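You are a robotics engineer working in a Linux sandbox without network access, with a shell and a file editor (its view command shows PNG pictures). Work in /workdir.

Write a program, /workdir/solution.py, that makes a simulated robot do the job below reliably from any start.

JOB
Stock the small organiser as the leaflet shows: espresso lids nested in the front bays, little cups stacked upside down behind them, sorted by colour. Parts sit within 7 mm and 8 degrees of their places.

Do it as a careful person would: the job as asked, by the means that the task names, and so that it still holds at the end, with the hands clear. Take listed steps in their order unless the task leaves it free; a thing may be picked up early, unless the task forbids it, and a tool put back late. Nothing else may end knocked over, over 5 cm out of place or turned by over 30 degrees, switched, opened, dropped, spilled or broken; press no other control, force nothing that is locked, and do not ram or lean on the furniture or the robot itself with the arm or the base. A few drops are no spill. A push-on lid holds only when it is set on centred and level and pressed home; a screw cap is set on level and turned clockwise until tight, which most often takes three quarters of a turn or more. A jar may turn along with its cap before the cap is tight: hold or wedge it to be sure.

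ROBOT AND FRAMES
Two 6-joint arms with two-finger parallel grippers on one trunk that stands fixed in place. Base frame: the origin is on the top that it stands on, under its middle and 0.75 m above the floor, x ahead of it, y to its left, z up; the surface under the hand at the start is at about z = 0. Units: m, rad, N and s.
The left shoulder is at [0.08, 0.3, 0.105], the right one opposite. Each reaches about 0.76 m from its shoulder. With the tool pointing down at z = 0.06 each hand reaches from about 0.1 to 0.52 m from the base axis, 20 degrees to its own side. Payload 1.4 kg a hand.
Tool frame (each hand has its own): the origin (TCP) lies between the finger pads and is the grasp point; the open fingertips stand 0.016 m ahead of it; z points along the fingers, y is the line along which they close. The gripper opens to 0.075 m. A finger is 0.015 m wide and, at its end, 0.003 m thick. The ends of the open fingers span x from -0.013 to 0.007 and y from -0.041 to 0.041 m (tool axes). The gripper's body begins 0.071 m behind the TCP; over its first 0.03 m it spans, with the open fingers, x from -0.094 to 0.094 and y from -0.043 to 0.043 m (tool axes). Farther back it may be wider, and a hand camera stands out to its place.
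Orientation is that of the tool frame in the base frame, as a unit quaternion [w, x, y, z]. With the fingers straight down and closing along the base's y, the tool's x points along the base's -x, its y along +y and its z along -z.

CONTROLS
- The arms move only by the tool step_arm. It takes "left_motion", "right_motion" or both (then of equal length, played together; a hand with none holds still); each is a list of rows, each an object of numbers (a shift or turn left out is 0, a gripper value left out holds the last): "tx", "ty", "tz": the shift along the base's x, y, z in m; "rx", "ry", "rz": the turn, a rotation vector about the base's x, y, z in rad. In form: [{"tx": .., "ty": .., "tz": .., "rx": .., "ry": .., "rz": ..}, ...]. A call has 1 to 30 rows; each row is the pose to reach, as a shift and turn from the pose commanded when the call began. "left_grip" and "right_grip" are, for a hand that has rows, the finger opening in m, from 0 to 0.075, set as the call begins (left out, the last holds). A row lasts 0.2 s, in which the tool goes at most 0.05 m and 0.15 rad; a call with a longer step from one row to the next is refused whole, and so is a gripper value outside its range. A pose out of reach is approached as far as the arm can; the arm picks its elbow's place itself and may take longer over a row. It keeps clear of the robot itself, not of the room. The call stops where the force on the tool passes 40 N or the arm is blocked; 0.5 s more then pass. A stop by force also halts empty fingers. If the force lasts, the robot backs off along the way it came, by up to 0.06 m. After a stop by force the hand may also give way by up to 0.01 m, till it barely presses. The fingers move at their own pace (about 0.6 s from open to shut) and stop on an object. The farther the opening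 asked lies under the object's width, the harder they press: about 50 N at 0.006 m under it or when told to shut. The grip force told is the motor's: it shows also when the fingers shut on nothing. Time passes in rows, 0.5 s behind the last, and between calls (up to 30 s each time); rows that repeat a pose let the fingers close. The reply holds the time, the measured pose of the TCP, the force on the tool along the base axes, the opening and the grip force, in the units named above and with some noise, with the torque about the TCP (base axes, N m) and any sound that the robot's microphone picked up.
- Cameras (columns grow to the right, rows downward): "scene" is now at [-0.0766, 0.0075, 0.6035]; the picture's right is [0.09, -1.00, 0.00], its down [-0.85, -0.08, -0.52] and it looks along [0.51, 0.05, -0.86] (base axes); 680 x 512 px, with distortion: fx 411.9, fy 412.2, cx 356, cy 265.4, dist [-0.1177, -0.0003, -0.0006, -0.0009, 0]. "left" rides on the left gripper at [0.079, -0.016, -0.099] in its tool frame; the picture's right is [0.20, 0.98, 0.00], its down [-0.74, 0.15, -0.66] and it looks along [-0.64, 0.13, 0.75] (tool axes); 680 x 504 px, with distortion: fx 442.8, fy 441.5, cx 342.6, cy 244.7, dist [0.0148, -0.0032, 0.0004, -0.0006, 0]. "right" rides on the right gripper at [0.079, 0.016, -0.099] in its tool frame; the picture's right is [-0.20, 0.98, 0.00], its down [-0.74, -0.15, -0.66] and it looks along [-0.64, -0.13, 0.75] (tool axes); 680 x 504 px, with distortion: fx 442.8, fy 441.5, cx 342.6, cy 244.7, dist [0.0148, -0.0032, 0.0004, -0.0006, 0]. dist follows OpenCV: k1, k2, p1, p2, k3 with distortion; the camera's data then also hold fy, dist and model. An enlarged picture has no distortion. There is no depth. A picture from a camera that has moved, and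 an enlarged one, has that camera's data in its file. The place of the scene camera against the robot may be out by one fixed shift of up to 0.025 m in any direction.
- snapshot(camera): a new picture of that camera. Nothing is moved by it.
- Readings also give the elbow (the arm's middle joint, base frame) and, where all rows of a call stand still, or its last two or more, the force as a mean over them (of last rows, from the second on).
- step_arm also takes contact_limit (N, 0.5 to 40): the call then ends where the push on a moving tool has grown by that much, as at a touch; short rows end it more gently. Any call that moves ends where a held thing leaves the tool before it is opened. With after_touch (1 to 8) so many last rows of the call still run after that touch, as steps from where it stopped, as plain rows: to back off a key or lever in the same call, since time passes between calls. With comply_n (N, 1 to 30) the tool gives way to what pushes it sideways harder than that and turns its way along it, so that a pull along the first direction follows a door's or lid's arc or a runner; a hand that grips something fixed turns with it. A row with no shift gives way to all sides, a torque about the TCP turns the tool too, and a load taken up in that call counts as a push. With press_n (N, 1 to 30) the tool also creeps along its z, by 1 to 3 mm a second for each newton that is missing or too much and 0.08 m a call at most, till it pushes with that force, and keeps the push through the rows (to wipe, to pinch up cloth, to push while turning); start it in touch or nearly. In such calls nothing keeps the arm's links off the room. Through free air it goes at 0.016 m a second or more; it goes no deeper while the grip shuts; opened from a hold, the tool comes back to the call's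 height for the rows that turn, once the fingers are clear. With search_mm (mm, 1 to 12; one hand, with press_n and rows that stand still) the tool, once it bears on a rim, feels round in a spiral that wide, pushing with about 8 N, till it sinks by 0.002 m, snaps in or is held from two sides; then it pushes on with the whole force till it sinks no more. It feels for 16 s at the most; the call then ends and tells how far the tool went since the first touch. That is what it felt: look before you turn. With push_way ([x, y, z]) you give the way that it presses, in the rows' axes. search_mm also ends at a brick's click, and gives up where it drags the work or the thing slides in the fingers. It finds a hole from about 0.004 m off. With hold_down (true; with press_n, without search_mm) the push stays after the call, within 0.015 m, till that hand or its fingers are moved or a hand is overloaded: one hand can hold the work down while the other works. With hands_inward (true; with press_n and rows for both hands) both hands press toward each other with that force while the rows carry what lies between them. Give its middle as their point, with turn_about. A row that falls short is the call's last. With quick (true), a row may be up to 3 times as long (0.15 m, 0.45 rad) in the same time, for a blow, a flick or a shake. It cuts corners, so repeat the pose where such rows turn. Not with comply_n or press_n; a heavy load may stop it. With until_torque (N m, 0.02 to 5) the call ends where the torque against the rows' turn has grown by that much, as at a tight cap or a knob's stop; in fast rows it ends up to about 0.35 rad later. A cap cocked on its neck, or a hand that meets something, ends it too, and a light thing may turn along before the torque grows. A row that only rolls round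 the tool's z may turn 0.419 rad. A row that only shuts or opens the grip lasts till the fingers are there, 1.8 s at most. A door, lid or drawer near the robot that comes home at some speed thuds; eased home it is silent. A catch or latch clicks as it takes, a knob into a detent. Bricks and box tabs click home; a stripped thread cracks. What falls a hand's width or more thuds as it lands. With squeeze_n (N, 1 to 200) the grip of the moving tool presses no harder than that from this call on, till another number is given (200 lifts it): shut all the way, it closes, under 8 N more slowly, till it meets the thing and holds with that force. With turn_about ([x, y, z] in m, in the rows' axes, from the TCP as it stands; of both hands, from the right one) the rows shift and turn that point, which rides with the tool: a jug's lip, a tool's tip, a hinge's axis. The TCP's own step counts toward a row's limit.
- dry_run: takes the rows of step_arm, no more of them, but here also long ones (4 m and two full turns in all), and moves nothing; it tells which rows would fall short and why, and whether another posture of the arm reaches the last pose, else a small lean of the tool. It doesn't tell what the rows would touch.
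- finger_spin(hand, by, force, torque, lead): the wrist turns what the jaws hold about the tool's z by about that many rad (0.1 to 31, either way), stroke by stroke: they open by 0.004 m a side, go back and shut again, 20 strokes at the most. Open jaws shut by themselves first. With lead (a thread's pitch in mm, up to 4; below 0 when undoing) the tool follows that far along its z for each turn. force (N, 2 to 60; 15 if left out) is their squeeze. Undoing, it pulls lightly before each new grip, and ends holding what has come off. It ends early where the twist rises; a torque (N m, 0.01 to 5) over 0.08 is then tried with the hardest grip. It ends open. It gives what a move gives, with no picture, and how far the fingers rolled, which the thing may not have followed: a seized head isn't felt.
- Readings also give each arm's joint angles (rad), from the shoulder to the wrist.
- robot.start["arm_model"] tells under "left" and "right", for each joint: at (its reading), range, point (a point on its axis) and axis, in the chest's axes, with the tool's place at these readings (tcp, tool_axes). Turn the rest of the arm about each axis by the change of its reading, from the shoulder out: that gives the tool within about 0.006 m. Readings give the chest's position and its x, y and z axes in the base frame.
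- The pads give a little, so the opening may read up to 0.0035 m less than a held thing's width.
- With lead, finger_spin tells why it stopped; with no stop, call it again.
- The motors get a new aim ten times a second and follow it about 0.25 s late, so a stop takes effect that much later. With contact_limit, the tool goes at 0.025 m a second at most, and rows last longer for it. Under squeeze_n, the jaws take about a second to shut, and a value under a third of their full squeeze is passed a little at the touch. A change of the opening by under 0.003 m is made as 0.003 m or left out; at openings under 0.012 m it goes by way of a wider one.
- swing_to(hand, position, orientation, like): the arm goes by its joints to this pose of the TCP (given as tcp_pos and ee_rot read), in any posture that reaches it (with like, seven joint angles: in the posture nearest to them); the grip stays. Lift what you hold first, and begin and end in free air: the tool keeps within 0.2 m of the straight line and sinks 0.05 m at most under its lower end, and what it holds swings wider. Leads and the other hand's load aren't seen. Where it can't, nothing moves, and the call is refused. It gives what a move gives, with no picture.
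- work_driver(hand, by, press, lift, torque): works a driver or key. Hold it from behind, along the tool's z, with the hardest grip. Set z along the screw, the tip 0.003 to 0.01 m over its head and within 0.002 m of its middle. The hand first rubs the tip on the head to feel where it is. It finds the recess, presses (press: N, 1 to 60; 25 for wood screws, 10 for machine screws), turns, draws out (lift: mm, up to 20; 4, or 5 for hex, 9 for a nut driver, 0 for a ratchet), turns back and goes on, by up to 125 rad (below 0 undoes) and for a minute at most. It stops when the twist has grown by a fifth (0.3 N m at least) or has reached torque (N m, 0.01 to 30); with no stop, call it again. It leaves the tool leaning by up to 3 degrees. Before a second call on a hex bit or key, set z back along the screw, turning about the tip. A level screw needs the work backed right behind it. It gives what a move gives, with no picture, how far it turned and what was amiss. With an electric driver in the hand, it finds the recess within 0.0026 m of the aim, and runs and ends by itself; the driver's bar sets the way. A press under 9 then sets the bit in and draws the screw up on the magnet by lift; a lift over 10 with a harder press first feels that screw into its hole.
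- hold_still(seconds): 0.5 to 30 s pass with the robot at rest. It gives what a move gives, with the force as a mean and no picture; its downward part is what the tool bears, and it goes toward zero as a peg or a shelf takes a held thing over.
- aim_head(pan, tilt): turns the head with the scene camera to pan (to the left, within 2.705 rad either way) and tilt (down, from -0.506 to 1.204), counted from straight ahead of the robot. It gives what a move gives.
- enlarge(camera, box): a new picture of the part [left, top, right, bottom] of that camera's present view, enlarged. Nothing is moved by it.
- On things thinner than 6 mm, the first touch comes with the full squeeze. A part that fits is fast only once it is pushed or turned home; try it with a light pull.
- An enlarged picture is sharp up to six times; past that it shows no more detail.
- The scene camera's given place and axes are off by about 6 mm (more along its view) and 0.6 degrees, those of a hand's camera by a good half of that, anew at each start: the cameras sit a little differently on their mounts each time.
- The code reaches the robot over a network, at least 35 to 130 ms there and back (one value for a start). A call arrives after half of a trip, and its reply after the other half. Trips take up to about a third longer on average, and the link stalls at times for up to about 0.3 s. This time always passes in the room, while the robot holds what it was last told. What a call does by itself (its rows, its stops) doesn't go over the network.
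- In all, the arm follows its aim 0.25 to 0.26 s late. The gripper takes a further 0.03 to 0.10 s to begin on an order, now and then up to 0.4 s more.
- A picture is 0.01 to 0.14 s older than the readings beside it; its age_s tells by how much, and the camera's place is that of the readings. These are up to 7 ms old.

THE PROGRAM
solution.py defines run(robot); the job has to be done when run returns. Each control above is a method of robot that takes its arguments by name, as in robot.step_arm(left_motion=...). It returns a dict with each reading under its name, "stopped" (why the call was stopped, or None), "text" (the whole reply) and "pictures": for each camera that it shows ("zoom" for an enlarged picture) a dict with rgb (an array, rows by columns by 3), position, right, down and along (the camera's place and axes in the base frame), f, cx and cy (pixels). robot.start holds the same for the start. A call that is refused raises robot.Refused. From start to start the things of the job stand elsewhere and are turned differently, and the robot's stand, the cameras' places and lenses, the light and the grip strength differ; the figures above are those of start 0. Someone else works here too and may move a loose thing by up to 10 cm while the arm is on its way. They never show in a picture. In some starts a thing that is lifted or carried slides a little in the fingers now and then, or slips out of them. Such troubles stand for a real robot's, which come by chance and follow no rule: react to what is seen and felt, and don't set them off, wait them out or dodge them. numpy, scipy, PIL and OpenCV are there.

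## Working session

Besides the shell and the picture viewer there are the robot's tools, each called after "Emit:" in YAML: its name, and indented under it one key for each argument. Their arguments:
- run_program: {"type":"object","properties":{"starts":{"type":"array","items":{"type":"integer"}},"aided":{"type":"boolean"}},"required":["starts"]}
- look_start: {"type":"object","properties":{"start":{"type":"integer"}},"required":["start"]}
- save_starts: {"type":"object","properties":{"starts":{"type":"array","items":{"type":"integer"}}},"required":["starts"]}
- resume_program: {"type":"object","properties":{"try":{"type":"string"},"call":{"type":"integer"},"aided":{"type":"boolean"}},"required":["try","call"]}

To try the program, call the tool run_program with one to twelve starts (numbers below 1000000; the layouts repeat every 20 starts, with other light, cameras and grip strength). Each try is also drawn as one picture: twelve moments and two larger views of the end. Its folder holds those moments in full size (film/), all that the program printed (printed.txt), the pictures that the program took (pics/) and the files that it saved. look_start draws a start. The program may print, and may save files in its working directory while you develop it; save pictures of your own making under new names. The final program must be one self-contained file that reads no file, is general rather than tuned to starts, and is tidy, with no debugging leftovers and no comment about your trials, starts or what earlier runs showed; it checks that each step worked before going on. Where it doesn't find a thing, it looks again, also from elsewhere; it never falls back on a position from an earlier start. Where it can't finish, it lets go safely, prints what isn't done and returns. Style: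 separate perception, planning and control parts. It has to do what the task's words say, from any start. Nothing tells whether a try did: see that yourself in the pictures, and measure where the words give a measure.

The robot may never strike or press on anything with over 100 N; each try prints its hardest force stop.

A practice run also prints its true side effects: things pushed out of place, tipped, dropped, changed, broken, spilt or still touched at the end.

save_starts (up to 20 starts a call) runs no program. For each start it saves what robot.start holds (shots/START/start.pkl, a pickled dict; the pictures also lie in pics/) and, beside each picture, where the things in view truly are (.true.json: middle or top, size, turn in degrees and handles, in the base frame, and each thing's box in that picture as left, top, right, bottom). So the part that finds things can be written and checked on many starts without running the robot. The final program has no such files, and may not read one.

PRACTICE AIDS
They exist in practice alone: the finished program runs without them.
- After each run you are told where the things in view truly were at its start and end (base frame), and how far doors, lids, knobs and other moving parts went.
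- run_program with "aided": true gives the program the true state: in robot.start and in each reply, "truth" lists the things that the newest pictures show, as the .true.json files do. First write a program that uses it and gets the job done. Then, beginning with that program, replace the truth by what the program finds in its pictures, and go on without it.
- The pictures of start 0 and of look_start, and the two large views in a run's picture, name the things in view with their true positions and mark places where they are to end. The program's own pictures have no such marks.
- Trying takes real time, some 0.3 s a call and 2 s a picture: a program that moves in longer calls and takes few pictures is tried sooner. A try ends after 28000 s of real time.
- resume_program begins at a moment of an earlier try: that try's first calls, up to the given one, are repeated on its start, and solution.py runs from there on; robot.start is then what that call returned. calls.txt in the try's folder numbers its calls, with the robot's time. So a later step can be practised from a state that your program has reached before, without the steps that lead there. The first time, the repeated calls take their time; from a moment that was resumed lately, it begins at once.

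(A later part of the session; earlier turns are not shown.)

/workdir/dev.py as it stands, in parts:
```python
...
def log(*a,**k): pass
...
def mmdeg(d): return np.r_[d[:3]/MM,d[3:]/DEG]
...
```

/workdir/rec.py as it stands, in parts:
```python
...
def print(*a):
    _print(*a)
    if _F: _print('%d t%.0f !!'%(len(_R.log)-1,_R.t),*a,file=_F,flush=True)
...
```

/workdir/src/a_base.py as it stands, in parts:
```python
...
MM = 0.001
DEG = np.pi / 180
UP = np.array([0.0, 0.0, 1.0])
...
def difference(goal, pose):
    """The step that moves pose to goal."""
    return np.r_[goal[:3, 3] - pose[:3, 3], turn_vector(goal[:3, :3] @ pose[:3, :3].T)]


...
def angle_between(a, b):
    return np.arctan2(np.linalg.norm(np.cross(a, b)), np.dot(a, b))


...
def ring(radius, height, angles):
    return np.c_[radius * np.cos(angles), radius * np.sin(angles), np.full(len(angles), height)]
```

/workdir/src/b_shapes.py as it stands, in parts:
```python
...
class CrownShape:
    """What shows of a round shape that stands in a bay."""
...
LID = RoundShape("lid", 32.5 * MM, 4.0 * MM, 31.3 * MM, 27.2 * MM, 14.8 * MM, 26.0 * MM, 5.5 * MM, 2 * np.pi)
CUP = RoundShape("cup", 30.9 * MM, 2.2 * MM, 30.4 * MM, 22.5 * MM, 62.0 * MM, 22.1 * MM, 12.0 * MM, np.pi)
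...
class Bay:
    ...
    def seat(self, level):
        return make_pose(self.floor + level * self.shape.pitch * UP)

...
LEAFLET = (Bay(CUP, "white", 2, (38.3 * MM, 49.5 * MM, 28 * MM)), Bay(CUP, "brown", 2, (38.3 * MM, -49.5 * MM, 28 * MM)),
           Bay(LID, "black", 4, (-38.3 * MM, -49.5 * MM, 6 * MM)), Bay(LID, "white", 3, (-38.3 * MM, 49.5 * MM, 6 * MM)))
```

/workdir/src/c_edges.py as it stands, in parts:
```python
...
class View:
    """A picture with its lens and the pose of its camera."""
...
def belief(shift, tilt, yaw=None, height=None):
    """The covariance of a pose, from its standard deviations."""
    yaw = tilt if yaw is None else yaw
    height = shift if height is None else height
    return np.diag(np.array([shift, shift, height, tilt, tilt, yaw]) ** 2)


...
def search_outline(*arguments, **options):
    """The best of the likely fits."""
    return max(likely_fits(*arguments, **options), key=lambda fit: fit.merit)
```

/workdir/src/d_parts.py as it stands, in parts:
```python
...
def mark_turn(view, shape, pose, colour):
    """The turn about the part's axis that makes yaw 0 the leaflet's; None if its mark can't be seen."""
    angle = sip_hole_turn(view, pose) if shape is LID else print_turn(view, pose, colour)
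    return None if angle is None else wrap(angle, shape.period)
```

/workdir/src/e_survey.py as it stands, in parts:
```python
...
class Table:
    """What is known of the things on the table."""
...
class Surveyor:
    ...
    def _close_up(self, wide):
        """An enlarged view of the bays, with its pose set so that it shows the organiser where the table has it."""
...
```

View /workdir/v/a.png

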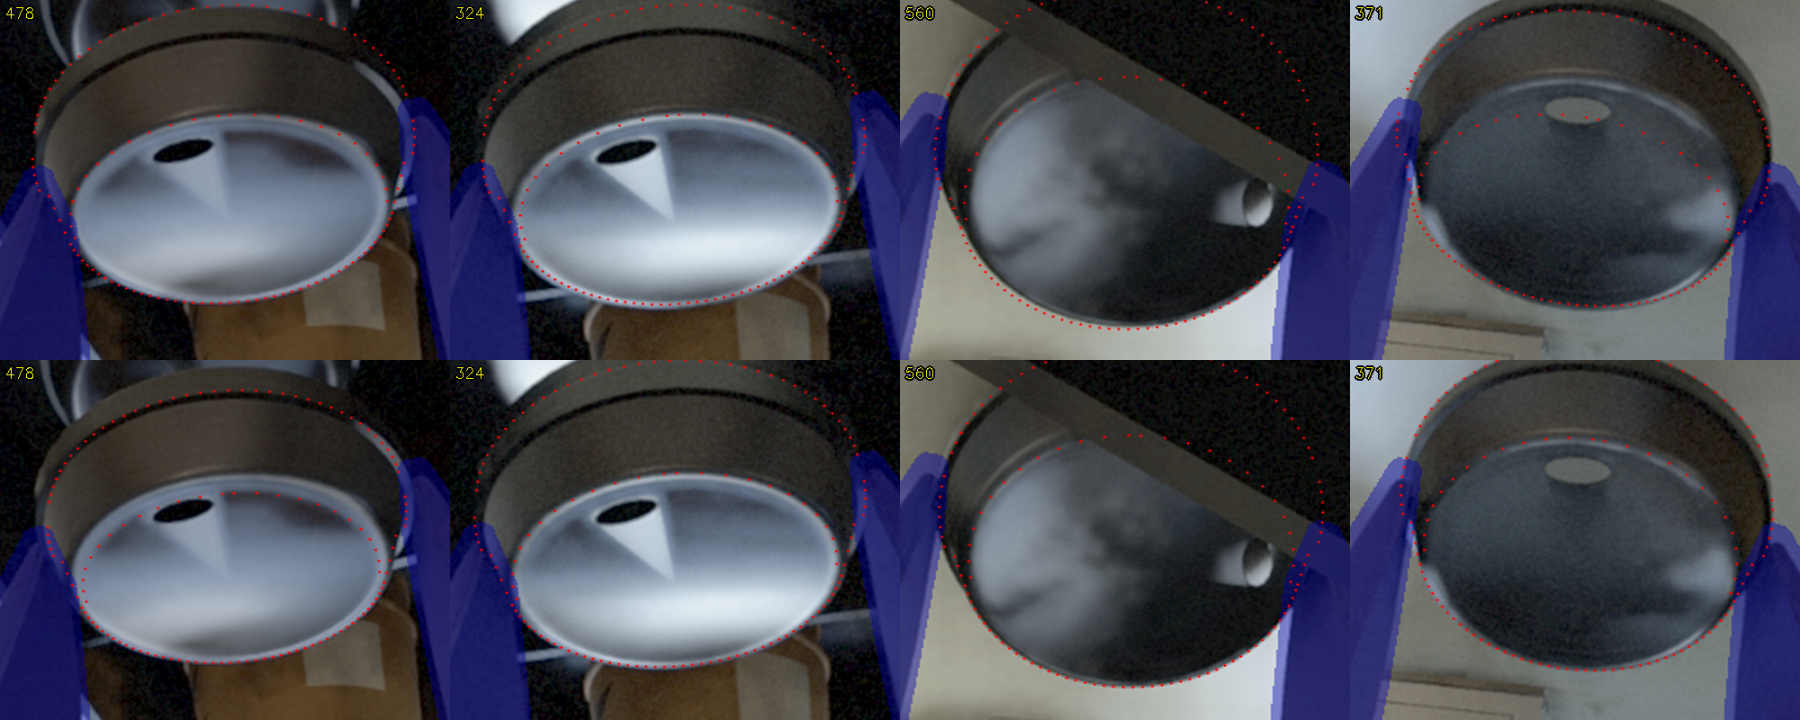

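```bash
cd /workdir; export OMP_NUM_THREADS=1; cat > t36.py <<'EOF'
from dev import *
np.set_printoptions(precision=1)
SH={'lid':LID,'cup':CUP}; R={}
def truth_at(r,pose,shape):
    T=r['truth']; T=T if isinstance(T,list) else T['things']
    c=[x for x in T if x['name']==('espresso lid' if shape is LID else 'little paper cup') and np.linalg.norm(np.array(x['centre'][:2])-pose[:2,3])<0.04]
    return max(c,key=lambda x:x['centre'][2]) if c else None
cases=[]
if sys.argv[1]=='0':
  for d in sorted(glob.glob('runs/018_*')):
    rec=pickle.load(open(d+'/log.pkl','rb')); seen=set()
    for _,k,vp,sh,col,pose,anyhow,res in [a for a in pickle.load(open(d+'/aux.pkl','rb')) if a[0]=='bay']:
        t=truth_at(rec[k][2],pose,SH[sh])
        if t is None: continue
        key=(tuple(t['centre']),t['yaw'],t['tilt'])
        if key in seen: continue
        seen.add(key); cases.append((d[-2:],k,View(rec[k][2]['pictures']['zoom'],vp),SH[sh],col,pose,t['tilt']))
else:
  class S(Surveyor):
    def enlarged(s,w,p): return w
  seen=set()
  for d,k,pic,pose,org,st in pickle.load(open('insp.pkl','rb')):
    t=Table(); t.organiser=org; close=S(None,t)._close_up(View(pic,pose))
    for b,bay in enumerate(LEAFLET):
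        if st[b] and (d,b,len(st[b])) not in seen:
            seen.add((d,b,len(st[b]))); cases.append((d[-2:],k,close,bay.shape,bay.colour,org@bay.seat(len(st[b])-1),st[b][-1][3]))
sl=np.vstack([np.zeros(3), ring(14 * DEG, 0, np.arange(6) * np.pi / 3)])
for d,k,v,shape,col,pose,tilt in cases:
    a=search_outline(v,CrownShape(shape),pose,belief(4*MM,(2 if shape is LID else 1)*DEG,height=1*MM),10*MM)
    b=search_outline(v,CrownShape(shape),pose,belief(6*MM,8*DEG,height=3*MM),10*MM,turns=sl,tries=8)
    ta,tb=(angle_between(f.pose[:3,2],UP)/DEG for f in (a,b)); ma,mb=(mark_turn(v,shape,f.pose,col) for f in (a,b))
    if tilt>2 or b.support>a.support+0.04 or tb>6 or a.support<0.62: print(d,k,col,shape.name,'true tilt',tilt,'| level %.2f t%.0f %s | aslant %.2f t%.0f %s'%(a.support,ta,ma and round(ma/DEG),b.support,tb,mb and round(mb/DEG)),mmdeg(difference(b.pose,a.pose))[:3])
print(len(cases))
EOF
(python t36.py 0 > /tmp/r1.txt 2>&1 & python t36.py 1 > /tmp/r2.txt 2>&1; wait); cat /tmp/r1.txt /tmp/r2.txt
```

```text
63 305 black lid true tilt 13 | level 0.47 t1 None | aslant 0.82 t14 -14 [ 2.3 -1.5 -1. ]
63 519 black lid true tilt 7 | level 0.80 t3 8 | aslant 0.83 t4 10 [0.6 1.2 1. ]
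63 746 white lid true tilt 9 | level 0.67 t6 -19 | aslant 0.80 t10 -20 [ 0.4 -1.3  2. ]
65 527 black lid true tilt 11 | level 0.53 t3 None | aslant 0.73 t12 -3 [ 0.8  0.1 -0.7]
65 556 black lid true tilt 9 | level 0.55 t2 None | aslant 0.76 t10 -3 [ 0.8 -0.  -0.8]
68 68 white cup true tilt 0 | level 0.87 t1 0.0 | aslant 0.92 t0 1 [ 3.3  0.6 -3.6]
68 356 black lid true tilt 14 | level 0.62 t4 14 | aslant 0.66 t7 11 [ 1.6 -1.8 -0.3]
68 409 black lid true tilt 4 | level 0.73 t1 -1 | aslant 0.74 t1 -1 [ 0.9 -0.1 -1.6]
68 465 black lid true tilt 5 | level 0.73 t3 1 | aslant 0.76 t4 1 [-0.8  0.3  1.5]
68 538 black lid true tilt 3 | level 0.77 t1 -11 | aslant 0.78 t1 -11 [-0.7  0.1  1.2]
68 568 black lid true tilt 3 | level 0.77 t2 0.0 | aslant 0.78 t2 0.0 [-0.6  0.1  1. ]
68 619 white lid true tilt 0 | level 0.78 t2 0.0 | aslant 0.83 t1 0.0 [-1.8 -0.4  3.2]
68 619 brown cup true tilt 0 | level 0.75 t2 None | aslant 0.80 t4 None [-2.5  0.2  1.5]
68 670 white lid true tilt 0 | level 0.77 t2 0.0 | aslant 0.82 t1 0.0 [-1.8 -0.4  3.2]
77
44 387 white lid true tilt 3 | level 0.67 t5 3 | aslant 0.70 t6 5 [-0.5  0.7  1.2]
47 241 black lid true tilt 4 | level 0.59 t5 0.0 | aslant 0.61 t6 0.0 [-0.1 -0.4 -0.3]
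50 208 black lid true tilt 0 | level 0.60 t1 1 | aslant 0.60 t2 1 [ 0.  -0.1 -0.2]
52 244 black lid true tilt 3 | level 0.78 t3 0.0 | aslant 0.75 t6 0.0 [-1.6  0.   0.2]
110
```

```bash
cd /workdir; ls; wc -l src/*; cat build.sh; cat ed.py
```

```text
__pycache__
build.sh
dev.py
dump.py
e.py
ed.py
explib.py
fingerposes.pkl
geo1.py
geo2.py
geo3.py
geo4.py
insp.pkl
kin.py
mont.py
pics
pv.py
rec.py
runs
shots
solution.py
src
start0
t1.py
t10.py
t11.py
t12.py
t13.py
t14.py
t15.py
t16.py
t17.py
t18.py
t19.py
t2.py
t20.py
t21.py
t22.py
t23.py
t24.py
t25.py
t26.py
t27.py
t28.py
t29.py
t3.py
t30.py
t31.py
t32.py
t33.py
t34.py
t35.py
t36.py
t4.py
t5.py
t6.py
t7.py
t8.py
t9.py
v
   91 src/a_base.py
  258 src/b_shapes.py
  185 src/c_edges.py
  109 src/d_parts.py
  333 src/e_survey.py
  138 src/f_arm_model.py
  285 src/g_planner.py
  177 src/h_control.py
  284 src/i_job.py
 1860 total
#!/bin/bash
# dev build (default) or final build
cd /workdir
if [ "$1" = final ]; then cat src/*.py | grep -v '#DEV$' | sed -e :a -e '/^\n*$/{$d;N;ba' -e '}' > solution.py; else cat src/*.py rec.py $2 > solution.py; fi
python -m py_compile solution.py && wc -l solution.py
def sub(f,a,b,n=1):
    f='/workdir/src/'+f if '/' not in f else f
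    s=open(f).read(); assert a in s,(f,a); open(f,'w').write(s.replace(a,b,n))
def between(f,a,b,new):
    f='/workdir/src/'+f if '/' not in f else f
    s=open(f).read(); i=s.index(a); j=s.index(b,i+1) if b else len(s); open(f,'w').write(s[:i]+new+s[j:])
```

```bash
cd /workdir; cat src/a_base.py src/b_shapes.py
```

```text
"""Stocks the small organiser with espresso cups and lids as its leaflet shows.

Perception fits the outlines of known shapes to the edges in the pictures.
Planning chooses the hand, the grasp and the way for each part.
Control moves the arms, and the job at the end of the file ties the three together.
"""
import itertools
from dataclasses import dataclass

import cv2
import numpy as np
from scipy import ndimage
from scipy.spatial.transform import Rotation

MM = 0.001
DEG = np.pi / 180
UP = np.array([0.0, 0.0, 1.0])
HANDS = ("left", "right")


# =============================================================================
# Poses (4 x 4 matrices)
# =============================================================================

def make_pose(position=(0, 0, 0), rotation=None):
    pose = np.eye(4)
    pose[:3, 3] = position
    if rotation is not None:
        pose[:3, :3] = rotation
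    return pose


def turn(vector):
    return cv2.Rodrigues(np.asarray(vector, float))[0]


def turn_vector(rotation):
    return Rotation.from_matrix(rotation).as_rotvec()


def upright(position, yaw=0.0):
    return make_pose(position, turn(yaw * UP))


def inverse(pose):
    return make_pose(-pose[:3, :3].T @ pose[:3, 3], pose[:3, :3].T)


def apply(pose, points):
    """Points carried by a pose; with a stack of poses, one result for each."""
    points = np.asarray(points, float)
    if pose.ndim == 3 and points.ndim == 2:
        return points @ pose[:, :3, :3].transpose(0, 2, 1) + pose[:, None, :3, 3]
    return points @ np.swapaxes(pose[..., :3, :3], -1, -2) + pose[..., :3, 3]


def moved(pose, step):
    """The pose shifted by step[:3] and turned about its own origin by step[3:]."""
    return make_pose(pose[:3, 3] + step[:3], turn(step[3:]) @ pose[:3, :3])


def shifted(pose, shift):
    return make_pose(pose[:3, 3] + shift, pose[:3, :3])


def spun(pose, angle):
    """The pose turned about its own z."""
    return pose @ upright((0, 0, 0), angle)


def difference(goal, pose):
    """The step that moves pose to goal."""
    return np.r_[goal[:3, 3] - pose[:3, 3], turn_vector(goal[:3, :3] @ pose[:3, :3].T)]


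def yaw_of(pose):
    return np.arctan2(pose[1, 0] - pose[0, 1], pose[0, 0] + pose[1, 1])


def angle_between(a, b):
    return np.arctan2(np.linalg.norm(np.cross(a, b)), np.dot(a, b))


def wrap(angle, period=2 * np.pi):
    return (angle + period / 2) % period - period / 2


def ring(radius, height, angles):
    return np.c_[radius * np.cos(angles), radius * np.sin(angles), np.full(len(angles), height)]


# =============================================================================
# Shapes of the things (each has its origin in the middle of its foot)
# =============================================================================

def sample_lines(lines, pitch):
    """Evenly spaced points on straight lines, with the lines' directions."""
    points, tangents = [], []
    for a, b in lines:
        a, b = np.asarray(a, float), np.asarray(b, float)
        length = np.linalg.norm(b - a)
        count = max(int(length / pitch), 1)
        points.append(a + np.outer((np.arange(count) + 0.5) / count, b - a))
        tangents.append(np.tile((b - a) / length, (count, 1)))
    return np.vstack(points), np.vstack(tangents)


@dataclass(frozen=True)
class RoundShape:
    """A thing like a cut cone that stands on a short, slightly wider rim."""
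    name: str
    radius: float        # of the rim
    rim_height: float
    cone_radius: float   # of the cone where it leaves the rim
    top_radius: float
    height: float
    face_radius: float   # of the crease that runs round the top face
    pitch: float         # from one to the next in a stack
    period: float        # the turn after which it looks the same again

    def outline(self, eye):
        """The edges to be seen from eye: points and their directions."""
        facing, distance = np.arctan2(eye[1], eye[0]), np.hypot(eye[0], eye[1]) + 1e-9
        slope = (self.cone_radius - self.top_radius) / (self.height - self.rim_height)
        flank = np.arccos(np.clip((self.top_radius - slope * (eye[2] - self.height)) / distance, -1, 1))
        skirt = np.arccos(np.clip(self.radius / distance, -1, 1))
        angles = wrap(np.linspace(0, 2 * np.pi, 96, endpoint=False) + 0.01)
        side = np.abs(angles)
        arcs = [(self.radius, 0.0, angles[side < skirt]),
                (self.radius, self.rim_height, angles[(side > skirt) & (side < flank)]),
                (self.top_radius, self.height, angles[side > flank]),
                (self.face_radius, self.height, angles[side < flank][::2])]
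        points = [ring(r, z, facing + a) for r, z, a in arcs]
        tangents = [ring(1, 0, facing + a + np.pi / 2) for _, _, a in arcs]
        if flank < 0.9 * np.pi:
            ends = np.array([facing - flank, facing + flank])
            lines = zip(ring(self.cone_radius, self.rim_height, ends), ring(self.top_radius, self.height, ends))
            flanks = sample_lines(lines, 2.5 * MM)
            points.append(flanks[0])
            tangents.append(flanks[1])
        return np.vstack(points), np.vstack(tangents)

    def hull(self):
        angles = np.linspace(0, 2 * np.pi, 24, endpoint=False)
        return np.vstack([ring(self.radius, 0, angles), ring(self.radius, self.rim_height, angles),
                          ring(self.top_radius, self.height, angles)])

    def distance(self, points):
        """About how far points lie outside it."""
        x, y, z = np.moveaxis(points, -1, 0)
        radius = np.interp(z, (0, self.height), (self.radius, self.top_radius))
        return np.maximum.reduce([np.hypot(x, y) - radius, z - self.height, -z])


@dataclass(frozen=True)
class SqueezedShape:
    """A round shape that a grip has put out of shape by the matrix warp."""
    whole: RoundShape
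    warp: np.ndarray

    def outline(self, eye):
        points, tangents = self.whole.outline(np.linalg.solve(self.warp, eye))
        return points @ self.warp.T, tangents @ self.warp.T


@dataclass(frozen=True)
class CrownShape:
    """What shows of a round shape that stands in a bay."""
    whole: RoundShape

    def outline(self, eye):
        points, tangents = self.whole.outline(eye)
        upper = points[:, 2] > 7.4 * MM
        return points[upper], tangents[upper]


@dataclass(frozen=True)
class OrganiserShape:
    """The organiser: x runs from its low front to its high back, y to the left."""
    half_depth: float = 78.3 * MM
    half_width: float = 100.5 * MM
    foot: float = 2.5 * MM
    front_height: float = 35.1 * MM
    height: float = 66.1 * MM
    knee: float = 19.7 * MM
    notch_height: float = 18.9 * MM
    notch_from: float = 28.1 * MM
    notch_to: float = 71.8 * MM
    wall: float = 3.0 * MM
    cross_height: float = 48.0 * MM    # of the wall between the front and the back bays
    middle_drop: float = 3.0 * MM      # of the wall between the left and the right bays, below the sides

    def outline(self, eye):
        a, b, low, high = self.half_depth, self.half_width, self.front_height, self.height
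        inner = b - self.wall
        lines = [((x, -inner, high), (x, inner, high)) for x in (a, a - self.wall)]
        front = [(0, low), (self.notch_from, low), (self.notch_from, self.notch_height),
                 (self.notch_to, self.notch_height), (self.notch_to, low), (inner, low)]
        for s in (-1, 1):
            edges = [[(-a, s * y, z) for y, z in front]]
            edges += [[(-a, s * y, low), (self.knee, s * y, high), (a, s * y, high)] for y in (b, inner)]
            half = s * self.wall / 2
            edges += [[(x, half, z - self.middle_drop) for x, z in ((-a, low), (self.knee, high), (a, high))],
                      [(half, y, self.cross_height) for y in (-inner, inner)]]
            for edge in edges:
                lines += zip(edge, edge[1:])
            if s * eye[1] > b + 0.02:
                lines.append(((-a, s * b, self.foot), (a, s * b, self.foot)))
            if s * eye[1] > b or eye[0] > a:
                lines.append(((a, s * b, self.foot), (a, s * b, high)))
            if eye[0] < -a:
                lines += [((-a, s * y, self.foot), (-a, s * y, low)) for y in (b, inner)]
        if eye[0] < -a - 0.02:
            lines.append(((-a, -b, self.foot), (-a, b, self.foot)))
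        return sample_lines(lines, 3 * MM)

    def hull(self):
        a, b = self.half_depth, self.half_width
        side = [(-a, 0), (a, 0), (a, self.height), (self.knee, self.height), (-a, self.front_height)]
        return np.array([(x, y, z) for x, z in side for y in (-b, b)])

    def distance(self, points):
        """About how far points lie outside it, if it were solid."""
        x, y, z = np.moveaxis(points, -1, 0)
        top = np.interp(x, (-self.half_depth, self.knee), (self.front_height, self.height))
        return np.maximum.reduce([np.abs(x) - self.half_depth, np.abs(y) - self.half_width, z - top])


@dataclass(frozen=True)
class BigOrganiserShape(OrganiserShape):
    """The big organiser, which is only in the way. Tall cups stand in its back bays."""
    half_depth: float = 145 * MM
    half_width: float = 127 * MM
    front_height: float = 54 * MM
    height: float = 136 * MM
    knee: float = 36 * MM
    cups: tuple = ((91 * MM, -70 * MM), (91 * MM, 70 * MM))
    cup_radius: float = 45 * MM
    cup_top: float = 240 * MM

    def outline(self, eye):
        a, b, near = self.half_depth, self.half_width, np.copysign(self.half_width, eye[1])
        edges = [[(-a, y, self.front_height), (self.knee, y, self.height), (a, y, self.height)] for y in (-b, b)]
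        edges += [[(-a, near, self.front_height), (-a, near, self.foot), (a, near, self.foot), (a, near, self.height)],
                  [(-a, -b, self.foot), (-a, b, self.foot)]]
        return sample_lines([line for edge in edges for line in zip(edge, edge[1:])], 5 * MM)

    def cup_hulls(self):
        angles = np.linspace(0, 2 * np.pi, 12, endpoint=False)
        return [np.vstack([ring(self.cup_radius, z, angles) for z in (self.height, self.cup_top)]) + (x, y, 0)
                for x, y in self.cups]

    def distance(self, points):
        to_axes = np.linalg.norm(points[..., None, :2] - self.cups, axis=-1).min(-1)
        return np.minimum(super().distance(points), np.maximum(to_axes - self.cup_radius, points[..., 2] - self.cup_top))


@dataclass(frozen=True)
class BoardShape:
    """The board with the leaflet on it, which leans back along x."""
    half_width: float = 211 * MM
    length: float = 305 * MM
    lean: float = 30 * DEG
    plan_view: tuple = (-194 * MM, -53 * MM, 4 * MM, 119 * MM)    # the leaflet's dark square

    def _corners(self, right, left, low, high):
        return np.array([(up * np.sin(self.lean), y, up * np.cos(self.lean))
                         for y, up in ((right, low), (left, low), (left, high), (right, high))])

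    def outline(self, eye):
        frames = self.hull(), self._corners(*self.plan_view)
        return sample_lines([line for frame in frames for line in zip(frame, np.roll(frame, 1, 0))], 7 * MM)

    def hull(self):
        return self._corners(-self.half_width, self.half_width, 0, self.length)

    def distance(self, points):
        x, y, z = np.moveaxis(points, -1, 0)
        return np.maximum(np.abs(y) - self.half_width, z * np.sin(self.lean) - x * np.cos(self.lean))


@dataclass(frozen=True)
class FingersShape:
    """The two fingers in the tool frame, at an opening of gap."""
    gap: float

    # One finger's outline as its hand camera sees it (mm; y counts outward from the pad).
    EDGES = (((6.2, 2.5, 13.5), (6.4, 7.0, -13.0)), ((6.4, 7.0, -13.0), (6.7, 12.3, -26.2)),
             ((-6.0, 0, 15.1), (-23.0, 0, -5.0)), ((-23.0, 0, -5.0), (-34.7, 0, -30.0)),
             ((5.0, 0, 15.3), (-6.0, 0, 15.1)), ((5.0, 0, 15.3), (5.0, 1.2, 15.3)))
    # Two convex pieces that hold the finger.
    PIECES = (((7, 0, 16), (7, 2.6, 16), (-6, 0, 16), (-6, 2.6, 16), (7, 7, -13), (7, 0, -13), (-23, 0, -5),
               (-27, 0, -13), (-20, 7, -13)),
              ((7, 7, -13), (7, 0, -13), (-27, 0, -13), (-20, 7, -13), (8, 0, -60), (8, 25, -60),
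               (-48, 0, -60), (-48, 25, -60), (-35, 0, -30)))

    def _both(self, points):
        points = np.array(points) * MM + (0, self.gap / 2, 0)
        return [points, points * (1, -1, 1)]

    def outline(self, eye):
        return sample_lines(np.vstack(self._both(self.EDGES)), 2 * MM)

    def hulls(self):
        rail = np.array(list(itertools.product((22, -50), (-75, 75), (-68, -90)))) * MM
        return [hull for piece in self.PIECES for hull in self._both(piece)] + [rail]


LID = RoundShape("lid", 32.5 * MM, 4.0 * MM, 31.3 * MM, 27.2 * MM, 14.8 * MM, 26.0 * MM, 5.5 * MM, 2 * np.pi)
CUP = RoundShape("cup", 30.9 * MM, 2.2 * MM, 30.4 * MM, 22.5 * MM, 62.0 * MM, 22.1 * MM, 12.0 * MM, np.pi)
ORGANISER = OrganiserShape()
BIG_ORGANISER = BigOrganiserShape()
BOARD = BoardShape()


# The marks by which a part's turn is told: the lid's sip hole, and the cup's print
# (degrees round the axis and mm above the rim; it repeats after half a turn).
SIP_HOLE_AT = 19.8 * MM
SIP_HOLE_HALF_SIZE = (4.8 * MM, 2.3 * MM)
CUP_PATCH = (127, 8, 165, 24)
CUP_SPRIG = (((78, 49), (99, 42), (82, 44)), ((47, 36), (70, 43), (64, 37)), ((73, 36), (98, 28), (80, 29)),
             ((47, 22), (69, 29), (63, 23)), ((72, 22), (97, 14), (79, 15)), ((47, 8), (70, 16), (64, 9)),
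             ((73, 55), (77, 45), (77, 39), (66, 10), (77, 39), (77, 45)))


@dataclass(frozen=True)
class Bay:
    """One step of the leaflet: so many parts of one shape and colour, stacked at a place in the organiser."""
    shape: RoundShape
    colour: str
    count: int
    floor: tuple    # its middle

    def seat(self, level):
        return make_pose(self.floor + level * self.shape.pitch * UP)

    def own(self, parts):
        return [part for part in parts if part.shape is self.shape and part.colour == self.colour]

    def __str__(self):
        return f"{self.colour} {self.shape.name}s"


ALLOWED_SHIFT, ALLOWED_TURN = 7 * MM, 8 * DEG
BAY_HALF_SIZE = np.array([36.8, 48.0]) * MM
LEAFLET = (Bay(CUP, "white", 2, (38.3 * MM, 49.5 * MM, 28 * MM)), Bay(CUP, "brown", 2, (38.3 * MM, -49.5 * MM, 28 * MM)),
           Bay(LID, "black", 4, (-38.3 * MM, -49.5 * MM, 6 * MM)), Bay(LID, "white", 3, (-38.3 * MM, 49.5 * MM, 6 * MM)))
```

```bash
cd /workdir; cat src/c_edges.py
```

```text
# =============================================================================
# Perception: pictures, and outlines fitted to their edges
# =============================================================================

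class View:
    """A picture with its lens and the pose of its camera."""

    def __init__(self, picture, pose=None):
        self.rgb = np.asarray(picture["rgb"], np.float32)
        self.height, self.width = self.rgb.shape[:2]
        self.focal = np.array([picture["f"], picture.get("fy", picture["f"])])
        self.centre = np.array([picture["cx"], picture["cy"]])
        self.bend = picture["dist"][0] if "dist" in picture else 0.0
        if pose is None:
            axes = np.c_[picture["right"], picture["down"], picture["along"]]
            pose = make_pose(picture["position"], Rotation.from_matrix(axes).as_matrix())
        self.pose = pose
        self.smooth = cv2.GaussianBlur(self.rgb, (0, 0), 1.0)
        self.open = np.zeros((self.height, self.width), np.uint8)
        self.open[3:-3, 3:-3] = 1
        self._edge_maps = {}

    @property
    def eye(self):
        return self.pose[:3, 3]

    def project(self, points):
        local = (np.asarray(points) - self.eye) @ self.pose[:3, :3]
        flat = local[..., :2] / np.maximum(local[..., 2:], 0.005)
        square = np.minimum((flat ** 2).sum(-1, keepdims=True), 2.0)
        return flat * (1 + self.bend * square) * self.focal + self.centre

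    def pixel_size(self, point):
        """Metres to a pixel at this point."""
        return max((point - self.eye) @ self.pose[:3, 2], 0.03) / self.focal[0]

    def silhouette(self, points, margin):
        """A mask of the pixels behind the convex hull of these points."""
        depth, mask = (points - self.eye) @ self.pose[:3, 2] - 0.02, np.zeros_like(self.open)
        front, behind = depth > 0, depth <= 0
        if not front.any():
            return mask > 0
        shares = depth[front, None] / (depth[front, None] - depth[behind])
        cut = points[front, None] + shares[..., None] * (points[behind] - points[front, None])
        pixels = self.project(np.vstack([points[front], cut.reshape(-1, 3)]))
        hull = cv2.convexHull(np.clip(pixels, -20000, 20000).astype(np.int32))
        cv2.fillConvexPoly(mask, hull, 1)
        return cv2.polylines(mask, [hull], True, 1, 2 * margin) > 0

    def cover(self, points, margin=4):
        self.open[self.silhouette(points, margin)] = 0

    def shows(self, pixels):
        u = np.clip(np.rint(pixels[..., 0]), 0, self.width - 1).astype(int)
        v = np.clip(np.rint(pixels[..., 1]), 0, self.height - 1).astype(int)
        return self.open[v, u] > 0

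    def read(self, pixels, image=None):
        """Interpolates the image at a grid (rows x columns x 2) of pixels."""
        image = self.smooth if image is None else image
        return cv2.remap(image, pixels.astype(np.float32), None, cv2.INTER_LINEAR,
                         borderMode=cv2.BORDER_REPLICATE)

    def edge_map(self, blur):
        """Edge strength and doubled edge angle as a vector in each pixel, widened by blur."""
        if blur not in self._edge_maps:
            gx = cv2.Sobel(self.smooth, cv2.CV_32F, 1, 0, scale=1 / 8)
            gy = cv2.Sobel(self.smooth, cv2.CV_32F, 0, 1, scale=1 / 8)
            xx, yy, xy = (gx * gx).mean(2), (gy * gy).mean(2), (gx * gy).mean(2)
            field = np.dstack([xx - yy, 2 * xy]) / (xx + yy + 3.0 ** 2)[..., None]
            self._edge_maps[blur] = cv2.GaussianBlur(field * self.open[..., None], (0, 0), blur)
        return self._edge_maps[blur]


def outline_in(view, shape, pose):
    """The shape's outline as this view would show it: points, their pixels and pixel normals."""
    points, tangents = shape.outline(apply(inverse(pose), view.eye))
    points, tangents = apply(pose, points), tangents @ pose[:3, :3].T
    pixels = view.project(points)
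    along = view.project(points + 1e-4 * tangents) - pixels
    along /= np.linalg.norm(along, axis=1, keepdims=True) + 1e-12
    return points, pixels, np.c_[along[:, 1], -along[:, 0]]


def edges_across(view, pixels, normals, reach):
    """The edges met along each normal within reach pixels: their offsets and strengths (0 to 1)."""
    steps = np.arange(-reach - 2, reach + 3)
    tangents = np.c_[-normals[:, 1], normals[:, 0]]
    line = pixels[:, None] + steps[None, :, None] * normals[:, None]
    sides = [view.read(line + s * tangents[:, None]) for s in (-3, -1, 1, 3)]
    profile = sum(sides) / 4
    slope = np.sqrt(((profile[:, 2:] - profile[:, :-2]) ** 2).mean(2)) / 2
    lengthwise = np.sqrt(((sides[3] - sides[0]) ** 2).mean(2))[:, 2:-2] / 6
    before, middle, after = slope[:, :-2], slope[:, 1:-1], slope[:, 2:]
    peak = (middle > before) & (middle >= after) & view.shows(line[:, 2:-2])
    offsets = steps[2:-2] + np.where(peak, 0.5 * (before - after) / np.minimum(
        before - 2 * middle + after, -1e-6), 0)
    strength = middle ** 2 / (middle ** 2 + 2.0 ** 2 + 4 * lengthwise ** 2)
    return offsets, strength * peak


@dataclass
class Fit:
    pose: np.ndarray
    support: float      # how well edges back the part of the outline that is in view, 0 to 1
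    seen: float         # the share of the outline that is in view
    spread: np.ndarray  # covariance of the pose

    @property
    def merit(self):
        return self.support * self.seen ** 0.5


def belief(shift, tilt, yaw=None, height=None):
    """The covariance of a pose, from its standard deviations."""
    yaw = tilt if yaw is None else yaw
    height = shift if height is None else height
    return np.diag(np.array([shift, shift, height, tilt, tilt, yaw]) ** 2)


def fit_outline(view, shape, pose, spread, start=None, widths=(5, 3, 2, 1.3, 1.0, 0.8)):
    """Draws the outline onto the nearest edges, from a prior pose with the given covariance."""
    prior, pose = pose, pose if start is None else start
    stiffness = np.linalg.inv(spread)
    for width in widths:
        points, pixels, normals = outline_in(view, shape, pose)
        shown = view.shows(pixels)
        if shown.sum() < 12:
            return Fit(prior, 0.0, 0.0, spread)
        points, pixels, normals = points[shown], pixels[shown], normals[shown]
        offsets, strength = edges_across(view, pixels, normals, int(3 * width) + 1)
        push = np.stack([((view.project(points + 1e-4 * axis) - pixels) * normals).sum(1) / 1e-4
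                         for axis in np.eye(3)], 1)
        jacobian = np.c_[push, np.cross(points - pose[:3, 3], push)]
        step, to_prior = np.zeros(6), difference(prior, pose)
        for _ in range(5):
            nearness = strength * np.exp(-0.5 * ((offsets - (jacobian @ step)[:, None]) / width) ** 2)
            total = nearness.sum(1) + 1e-9
            weight = total / (total + 0.2) / (2 * width) ** 2
            aim = (nearness * offsets).sum(1) / total
            information = jacobian.T @ (jacobian * weight[:, None]) + stiffness
            step = np.linalg.solve(information, jacobian.T @ (weight * aim) + stiffness @ to_prior)
        pose = moved(pose, step)
    nearness = strength * np.exp(-0.5 * ((offsets - (jacobian @ step)[:, None]) / 1.2) ** 2)
    return Fit(pose, float(nearness.max(1).mean()), float(shown.mean()), np.linalg.inv(information))


def score_shifts(view, shape, pose, shifts, blur, count=90):
    """How well the picture's edges follow the outline at each of many shifts of the pose."""
    points, _, normals = outline_in(view, shape, pose)
    chosen = np.linspace(0, len(points) - 1, min(count, len(points))).astype(int)
    points, normals = points[chosen], normals[chosen]
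    doubled = np.c_[normals[:, 0] ** 2 - normals[:, 1] ** 2, 2 * normals[:, 0] * normals[:, 1]]
    pixels = view.project(points[None] + shifts[:, None])
    agreement = (view.read(pixels, view.edge_map(blur)) * doubled).sum(2)
    shown = view.shows(pixels)
    return (agreement * shown).sum(1) / np.sqrt(len(points) * np.maximum(shown.sum(1), 1))


def likely_fits(view, shape, pose, spread, reach, depth=0.0, turns=((0, 0, 0),), tries=4):
    """Fits within reach across the line of sight and within depth along it, starting from these turns."""
    sight = pose[:3, 3] - view.eye
    sight /= np.linalg.norm(sight)
    across = np.cross(sight, view.pose[:3, 0])
    across /= np.linalg.norm(across)
    pitch = max(4 * view.pixel_size(pose[:3, 3]), reach / 20)
    flat = pitch * np.arange(-int(reach / pitch), int(reach / pitch) + 1)
    deep = np.linspace(-depth, depth, 2 * int(np.ceil(depth / 0.008)) + 1)
    grid = np.stack(np.meshgrid(flat, flat, deep, indexing="ij"), -1)
    shifts = grid @ np.array([across, np.cross(sight, across), sight])
    starts = []
    for vector in turns:
        turned = pose @ make_pose(rotation=turn(vector))
        scores = score_shifts(view, shape, turned, shifts.reshape(-1, 3), 3).reshape(grid.shape[:3])
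        peaks = scores >= ndimage.maximum_filter(scores, (3, 3, 1))
        starts += [(s, turned, shift) for s, shift in zip(scores[peaks], shifts[peaks])]
    starts.sort(key=lambda start: -start[0])
    return [fit_outline(view, shape, pose, spread, shifted(turned, shift)) for _, turned, shift in starts[:tries]]


def search_outline(*arguments, **options):
    """The best of the likely fits."""
    return max(likely_fits(*arguments, **options), key=lambda fit: fit.merit)
```

```bash
cd /workdir; cat src/d_parts.py
```

```text
# =============================================================================
# Perception: colours and marks of the parts
# =============================================================================

def colours_at(view, pose, points, normals=None):
    """The colours at a grid of points of a thing, and where the view really shows them."""
    points = apply(pose, points)
    pixels = view.project(points)
    shown = view.shows(pixels)
    if normals is not None:
        sight = view.eye - points
        facing = (sight * (normals @ pose[:3, :3].T)).sum(-1) / np.linalg.norm(sight, axis=-1)
        shown &= facing > 0.25
    return view.read(pixels, view.rgb), shown


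def cone_grid(shape, angles, heights):
    """Points and normals on the slanted wall, a row for each height."""
    radii = np.interp(heights, (shape.rim_height, shape.height), (shape.cone_radius, shape.top_radius))
    slope = (shape.cone_radius - shape.top_radius) / (shape.height - shape.rim_height)
    points = np.array([ring(r, z, angles) for r, z in zip(radii, heights)])
    return points, np.broadcast_to(ring(1, slope, angles) / np.hypot(1, slope), points.shape)


def colour_of(view, shape, pose):
    """'white', 'black' or 'brown', judged against the table round the part."""
    angles = np.linspace(0, 2 * np.pi, 48, endpoint=False)
    own, own_shown = colours_at(view, pose, *cone_grid(shape, angles, shape.height * np.linspace(0.45, 0.85, 5)))
    around, around_shown = colours_at(view, pose, np.array([ring(r, 0, angles) for r in (0.042, 0.048, 0.054)]))
    if own_shown.sum() < 10 or around_shown.sum() < 10:
        return None
    own, around = np.median(own[own_shown], 0) + 3, around[around_shown] + 3
    table = np.median(around[around.sum(1) >= np.percentile(around.sum(1), 60)], 0)
    relative = own / table
    if shape is CUP:
        return "brown" if relative[0] > 1.6 * relative[2] else "white" if relative.mean() > 0.28 else None
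    return "white" if relative.mean() > 0.36 else "black"


def peak_of(scores, period):
    """The angle of the best of evenly spaced scores, its score, and the best score well away from it."""
    best, count = int(np.argmax(scores)), len(scores)
    apart = np.abs(wrap((np.arange(count) - best) * period / count, period)) > 25 * DEG
    return best * period / count, scores[best], scores[apart].max()


def sip_hole_turn(view, pose):
    """The turn about a lid's axis that brings its sip hole onto its -x axis, or None.

    The hole shows whatever is behind it, so it is told by its oval edge. Edges are complex numbers of doubled angle.
    """
    angles, radii = np.arange(360) * DEG, np.arange(15.0, 24.1, 0.5) * MM
    colours, shown = colours_at(view, pose, np.array([ring(r, LID.height, angles + np.pi) for r in radii]))
    level = ndimage.gaussian_filter(np.log(colours + 12), (0.7, 1.0, 0), mode=("nearest", "wrap", "nearest"))
    slope = (np.roll(level, -1, 1) - np.roll(level, 1, 1)) / (2 * DEG * SIP_HOLE_AT)
    slope = MM * (slope + 1j * np.gradient(level, radii, axis=0))
    edges = shown * (slope ** 2).mean(2) / ((np.abs(slope) ** 2).mean(2) + 0.08 ** 2)
    half_length, half_width = SIP_HOLE_HALF_SIZE
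    along, scores = wrap(angles)[None] * SIP_HOLE_AT / half_length, []
    for centre in SIP_HOLE_AT + np.linspace(-0.8, 0.8, 5) * MM:
        outward = (radii[:, None] - centre) / half_width
        size, normal = np.hypot(along, outward), along / half_length + 1j * outward / half_width + 1e-6
        weight = (size > 0.5) * np.exp(-0.5 * ((size - 1) * size / np.abs(normal) / (0.35 * MM)) ** 2)
        oval = weight * (normal / np.abs(normal)) ** 2 / weight.sum()
        scores.append(slide(edges.real, oval.real) + slide(edges.imag, oval.imag))
    angle, best, rival = peak_of(np.max(scores, 0), 2 * np.pi)
    return angle if best > 0.45 and best > 1.4 * rival else None


def slide(values, pattern):
    """The sum of values under a pattern, for each circular shift of the pattern along the rows."""
    spectrum = np.fft.rfft(values.astype(float), axis=1) * np.fft.rfft(pattern.astype(float), axis=1).conj()
    return np.fft.irfft(spectrum.sum(0), values.shape[1])


def print_turn(view, pose, colour):
    """The turn about a cup's axis that brings its print where the leaflet has it, or None."""
    heights = np.arange(4.0, 58.0) * MM
    colours, shown = colours_at(view, pose, *cone_grid(CUP, np.arange(360) * DEG, heights))
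    level = np.log(colours + 8)
    patch, sprig = np.zeros((2, len(heights), 360), np.uint8)
    for half in (0, 180):
        cv2.rectangle(patch, (CUP_PATCH[0] + half, CUP_PATCH[1] - 4), (CUP_PATCH[2] + half, CUP_PATCH[3] - 4), 1, -1)
        for leaf in CUP_SPRIG:
            cv2.fillPoly(sprig, [np.array(leaf) + (half, -4)], 1)

    def detail(image):
        weight = shown.astype(float)
        near, far = (ndimage.gaussian_filter(image * weight, s, mode=("nearest", "wrap")) / np.maximum(
            ndimage.gaussian_filter(weight, s, mode=("nearest", "wrap")), 1e-3) for s in ((0.7, 1.2), (5, 8)))
        return (near - far) * weight

    scores, power, energy = 0, 0, 0
    for image, pattern in ((level[..., 2] - level[..., 0], patch * (0.8 if colour == "white" else 0.6)),
                           (-level.mean(2), sprig * (1.0 if colour == "white" else 0.6))):
        near, far = (ndimage.gaussian_filter(pattern, s, mode=("nearest", "wrap")) for s in ((0.7, 1.2), (5, 8)))
        seen = detail(image)
        scores, power = scores + slide(seen, near - far), power + slide(shown, (near - far) ** 2)
        energy += (seen ** 2).sum()
    angle, best, rival = peak_of((scores / np.sqrt((power + 5) * (energy + 1e-6)))[:180], np.pi)
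    return angle if best > 0.15 and best > 2 * rival else None


def mark_turn(view, shape, pose, colour):
    """The turn about the part's axis that makes yaw 0 the leaflet's; None if its mark can't be seen."""
    angle = sip_hole_turn(view, pose) if shape is LID else print_turn(view, pose, colour)
    return None if angle is None else wrap(angle, shape.period)
```

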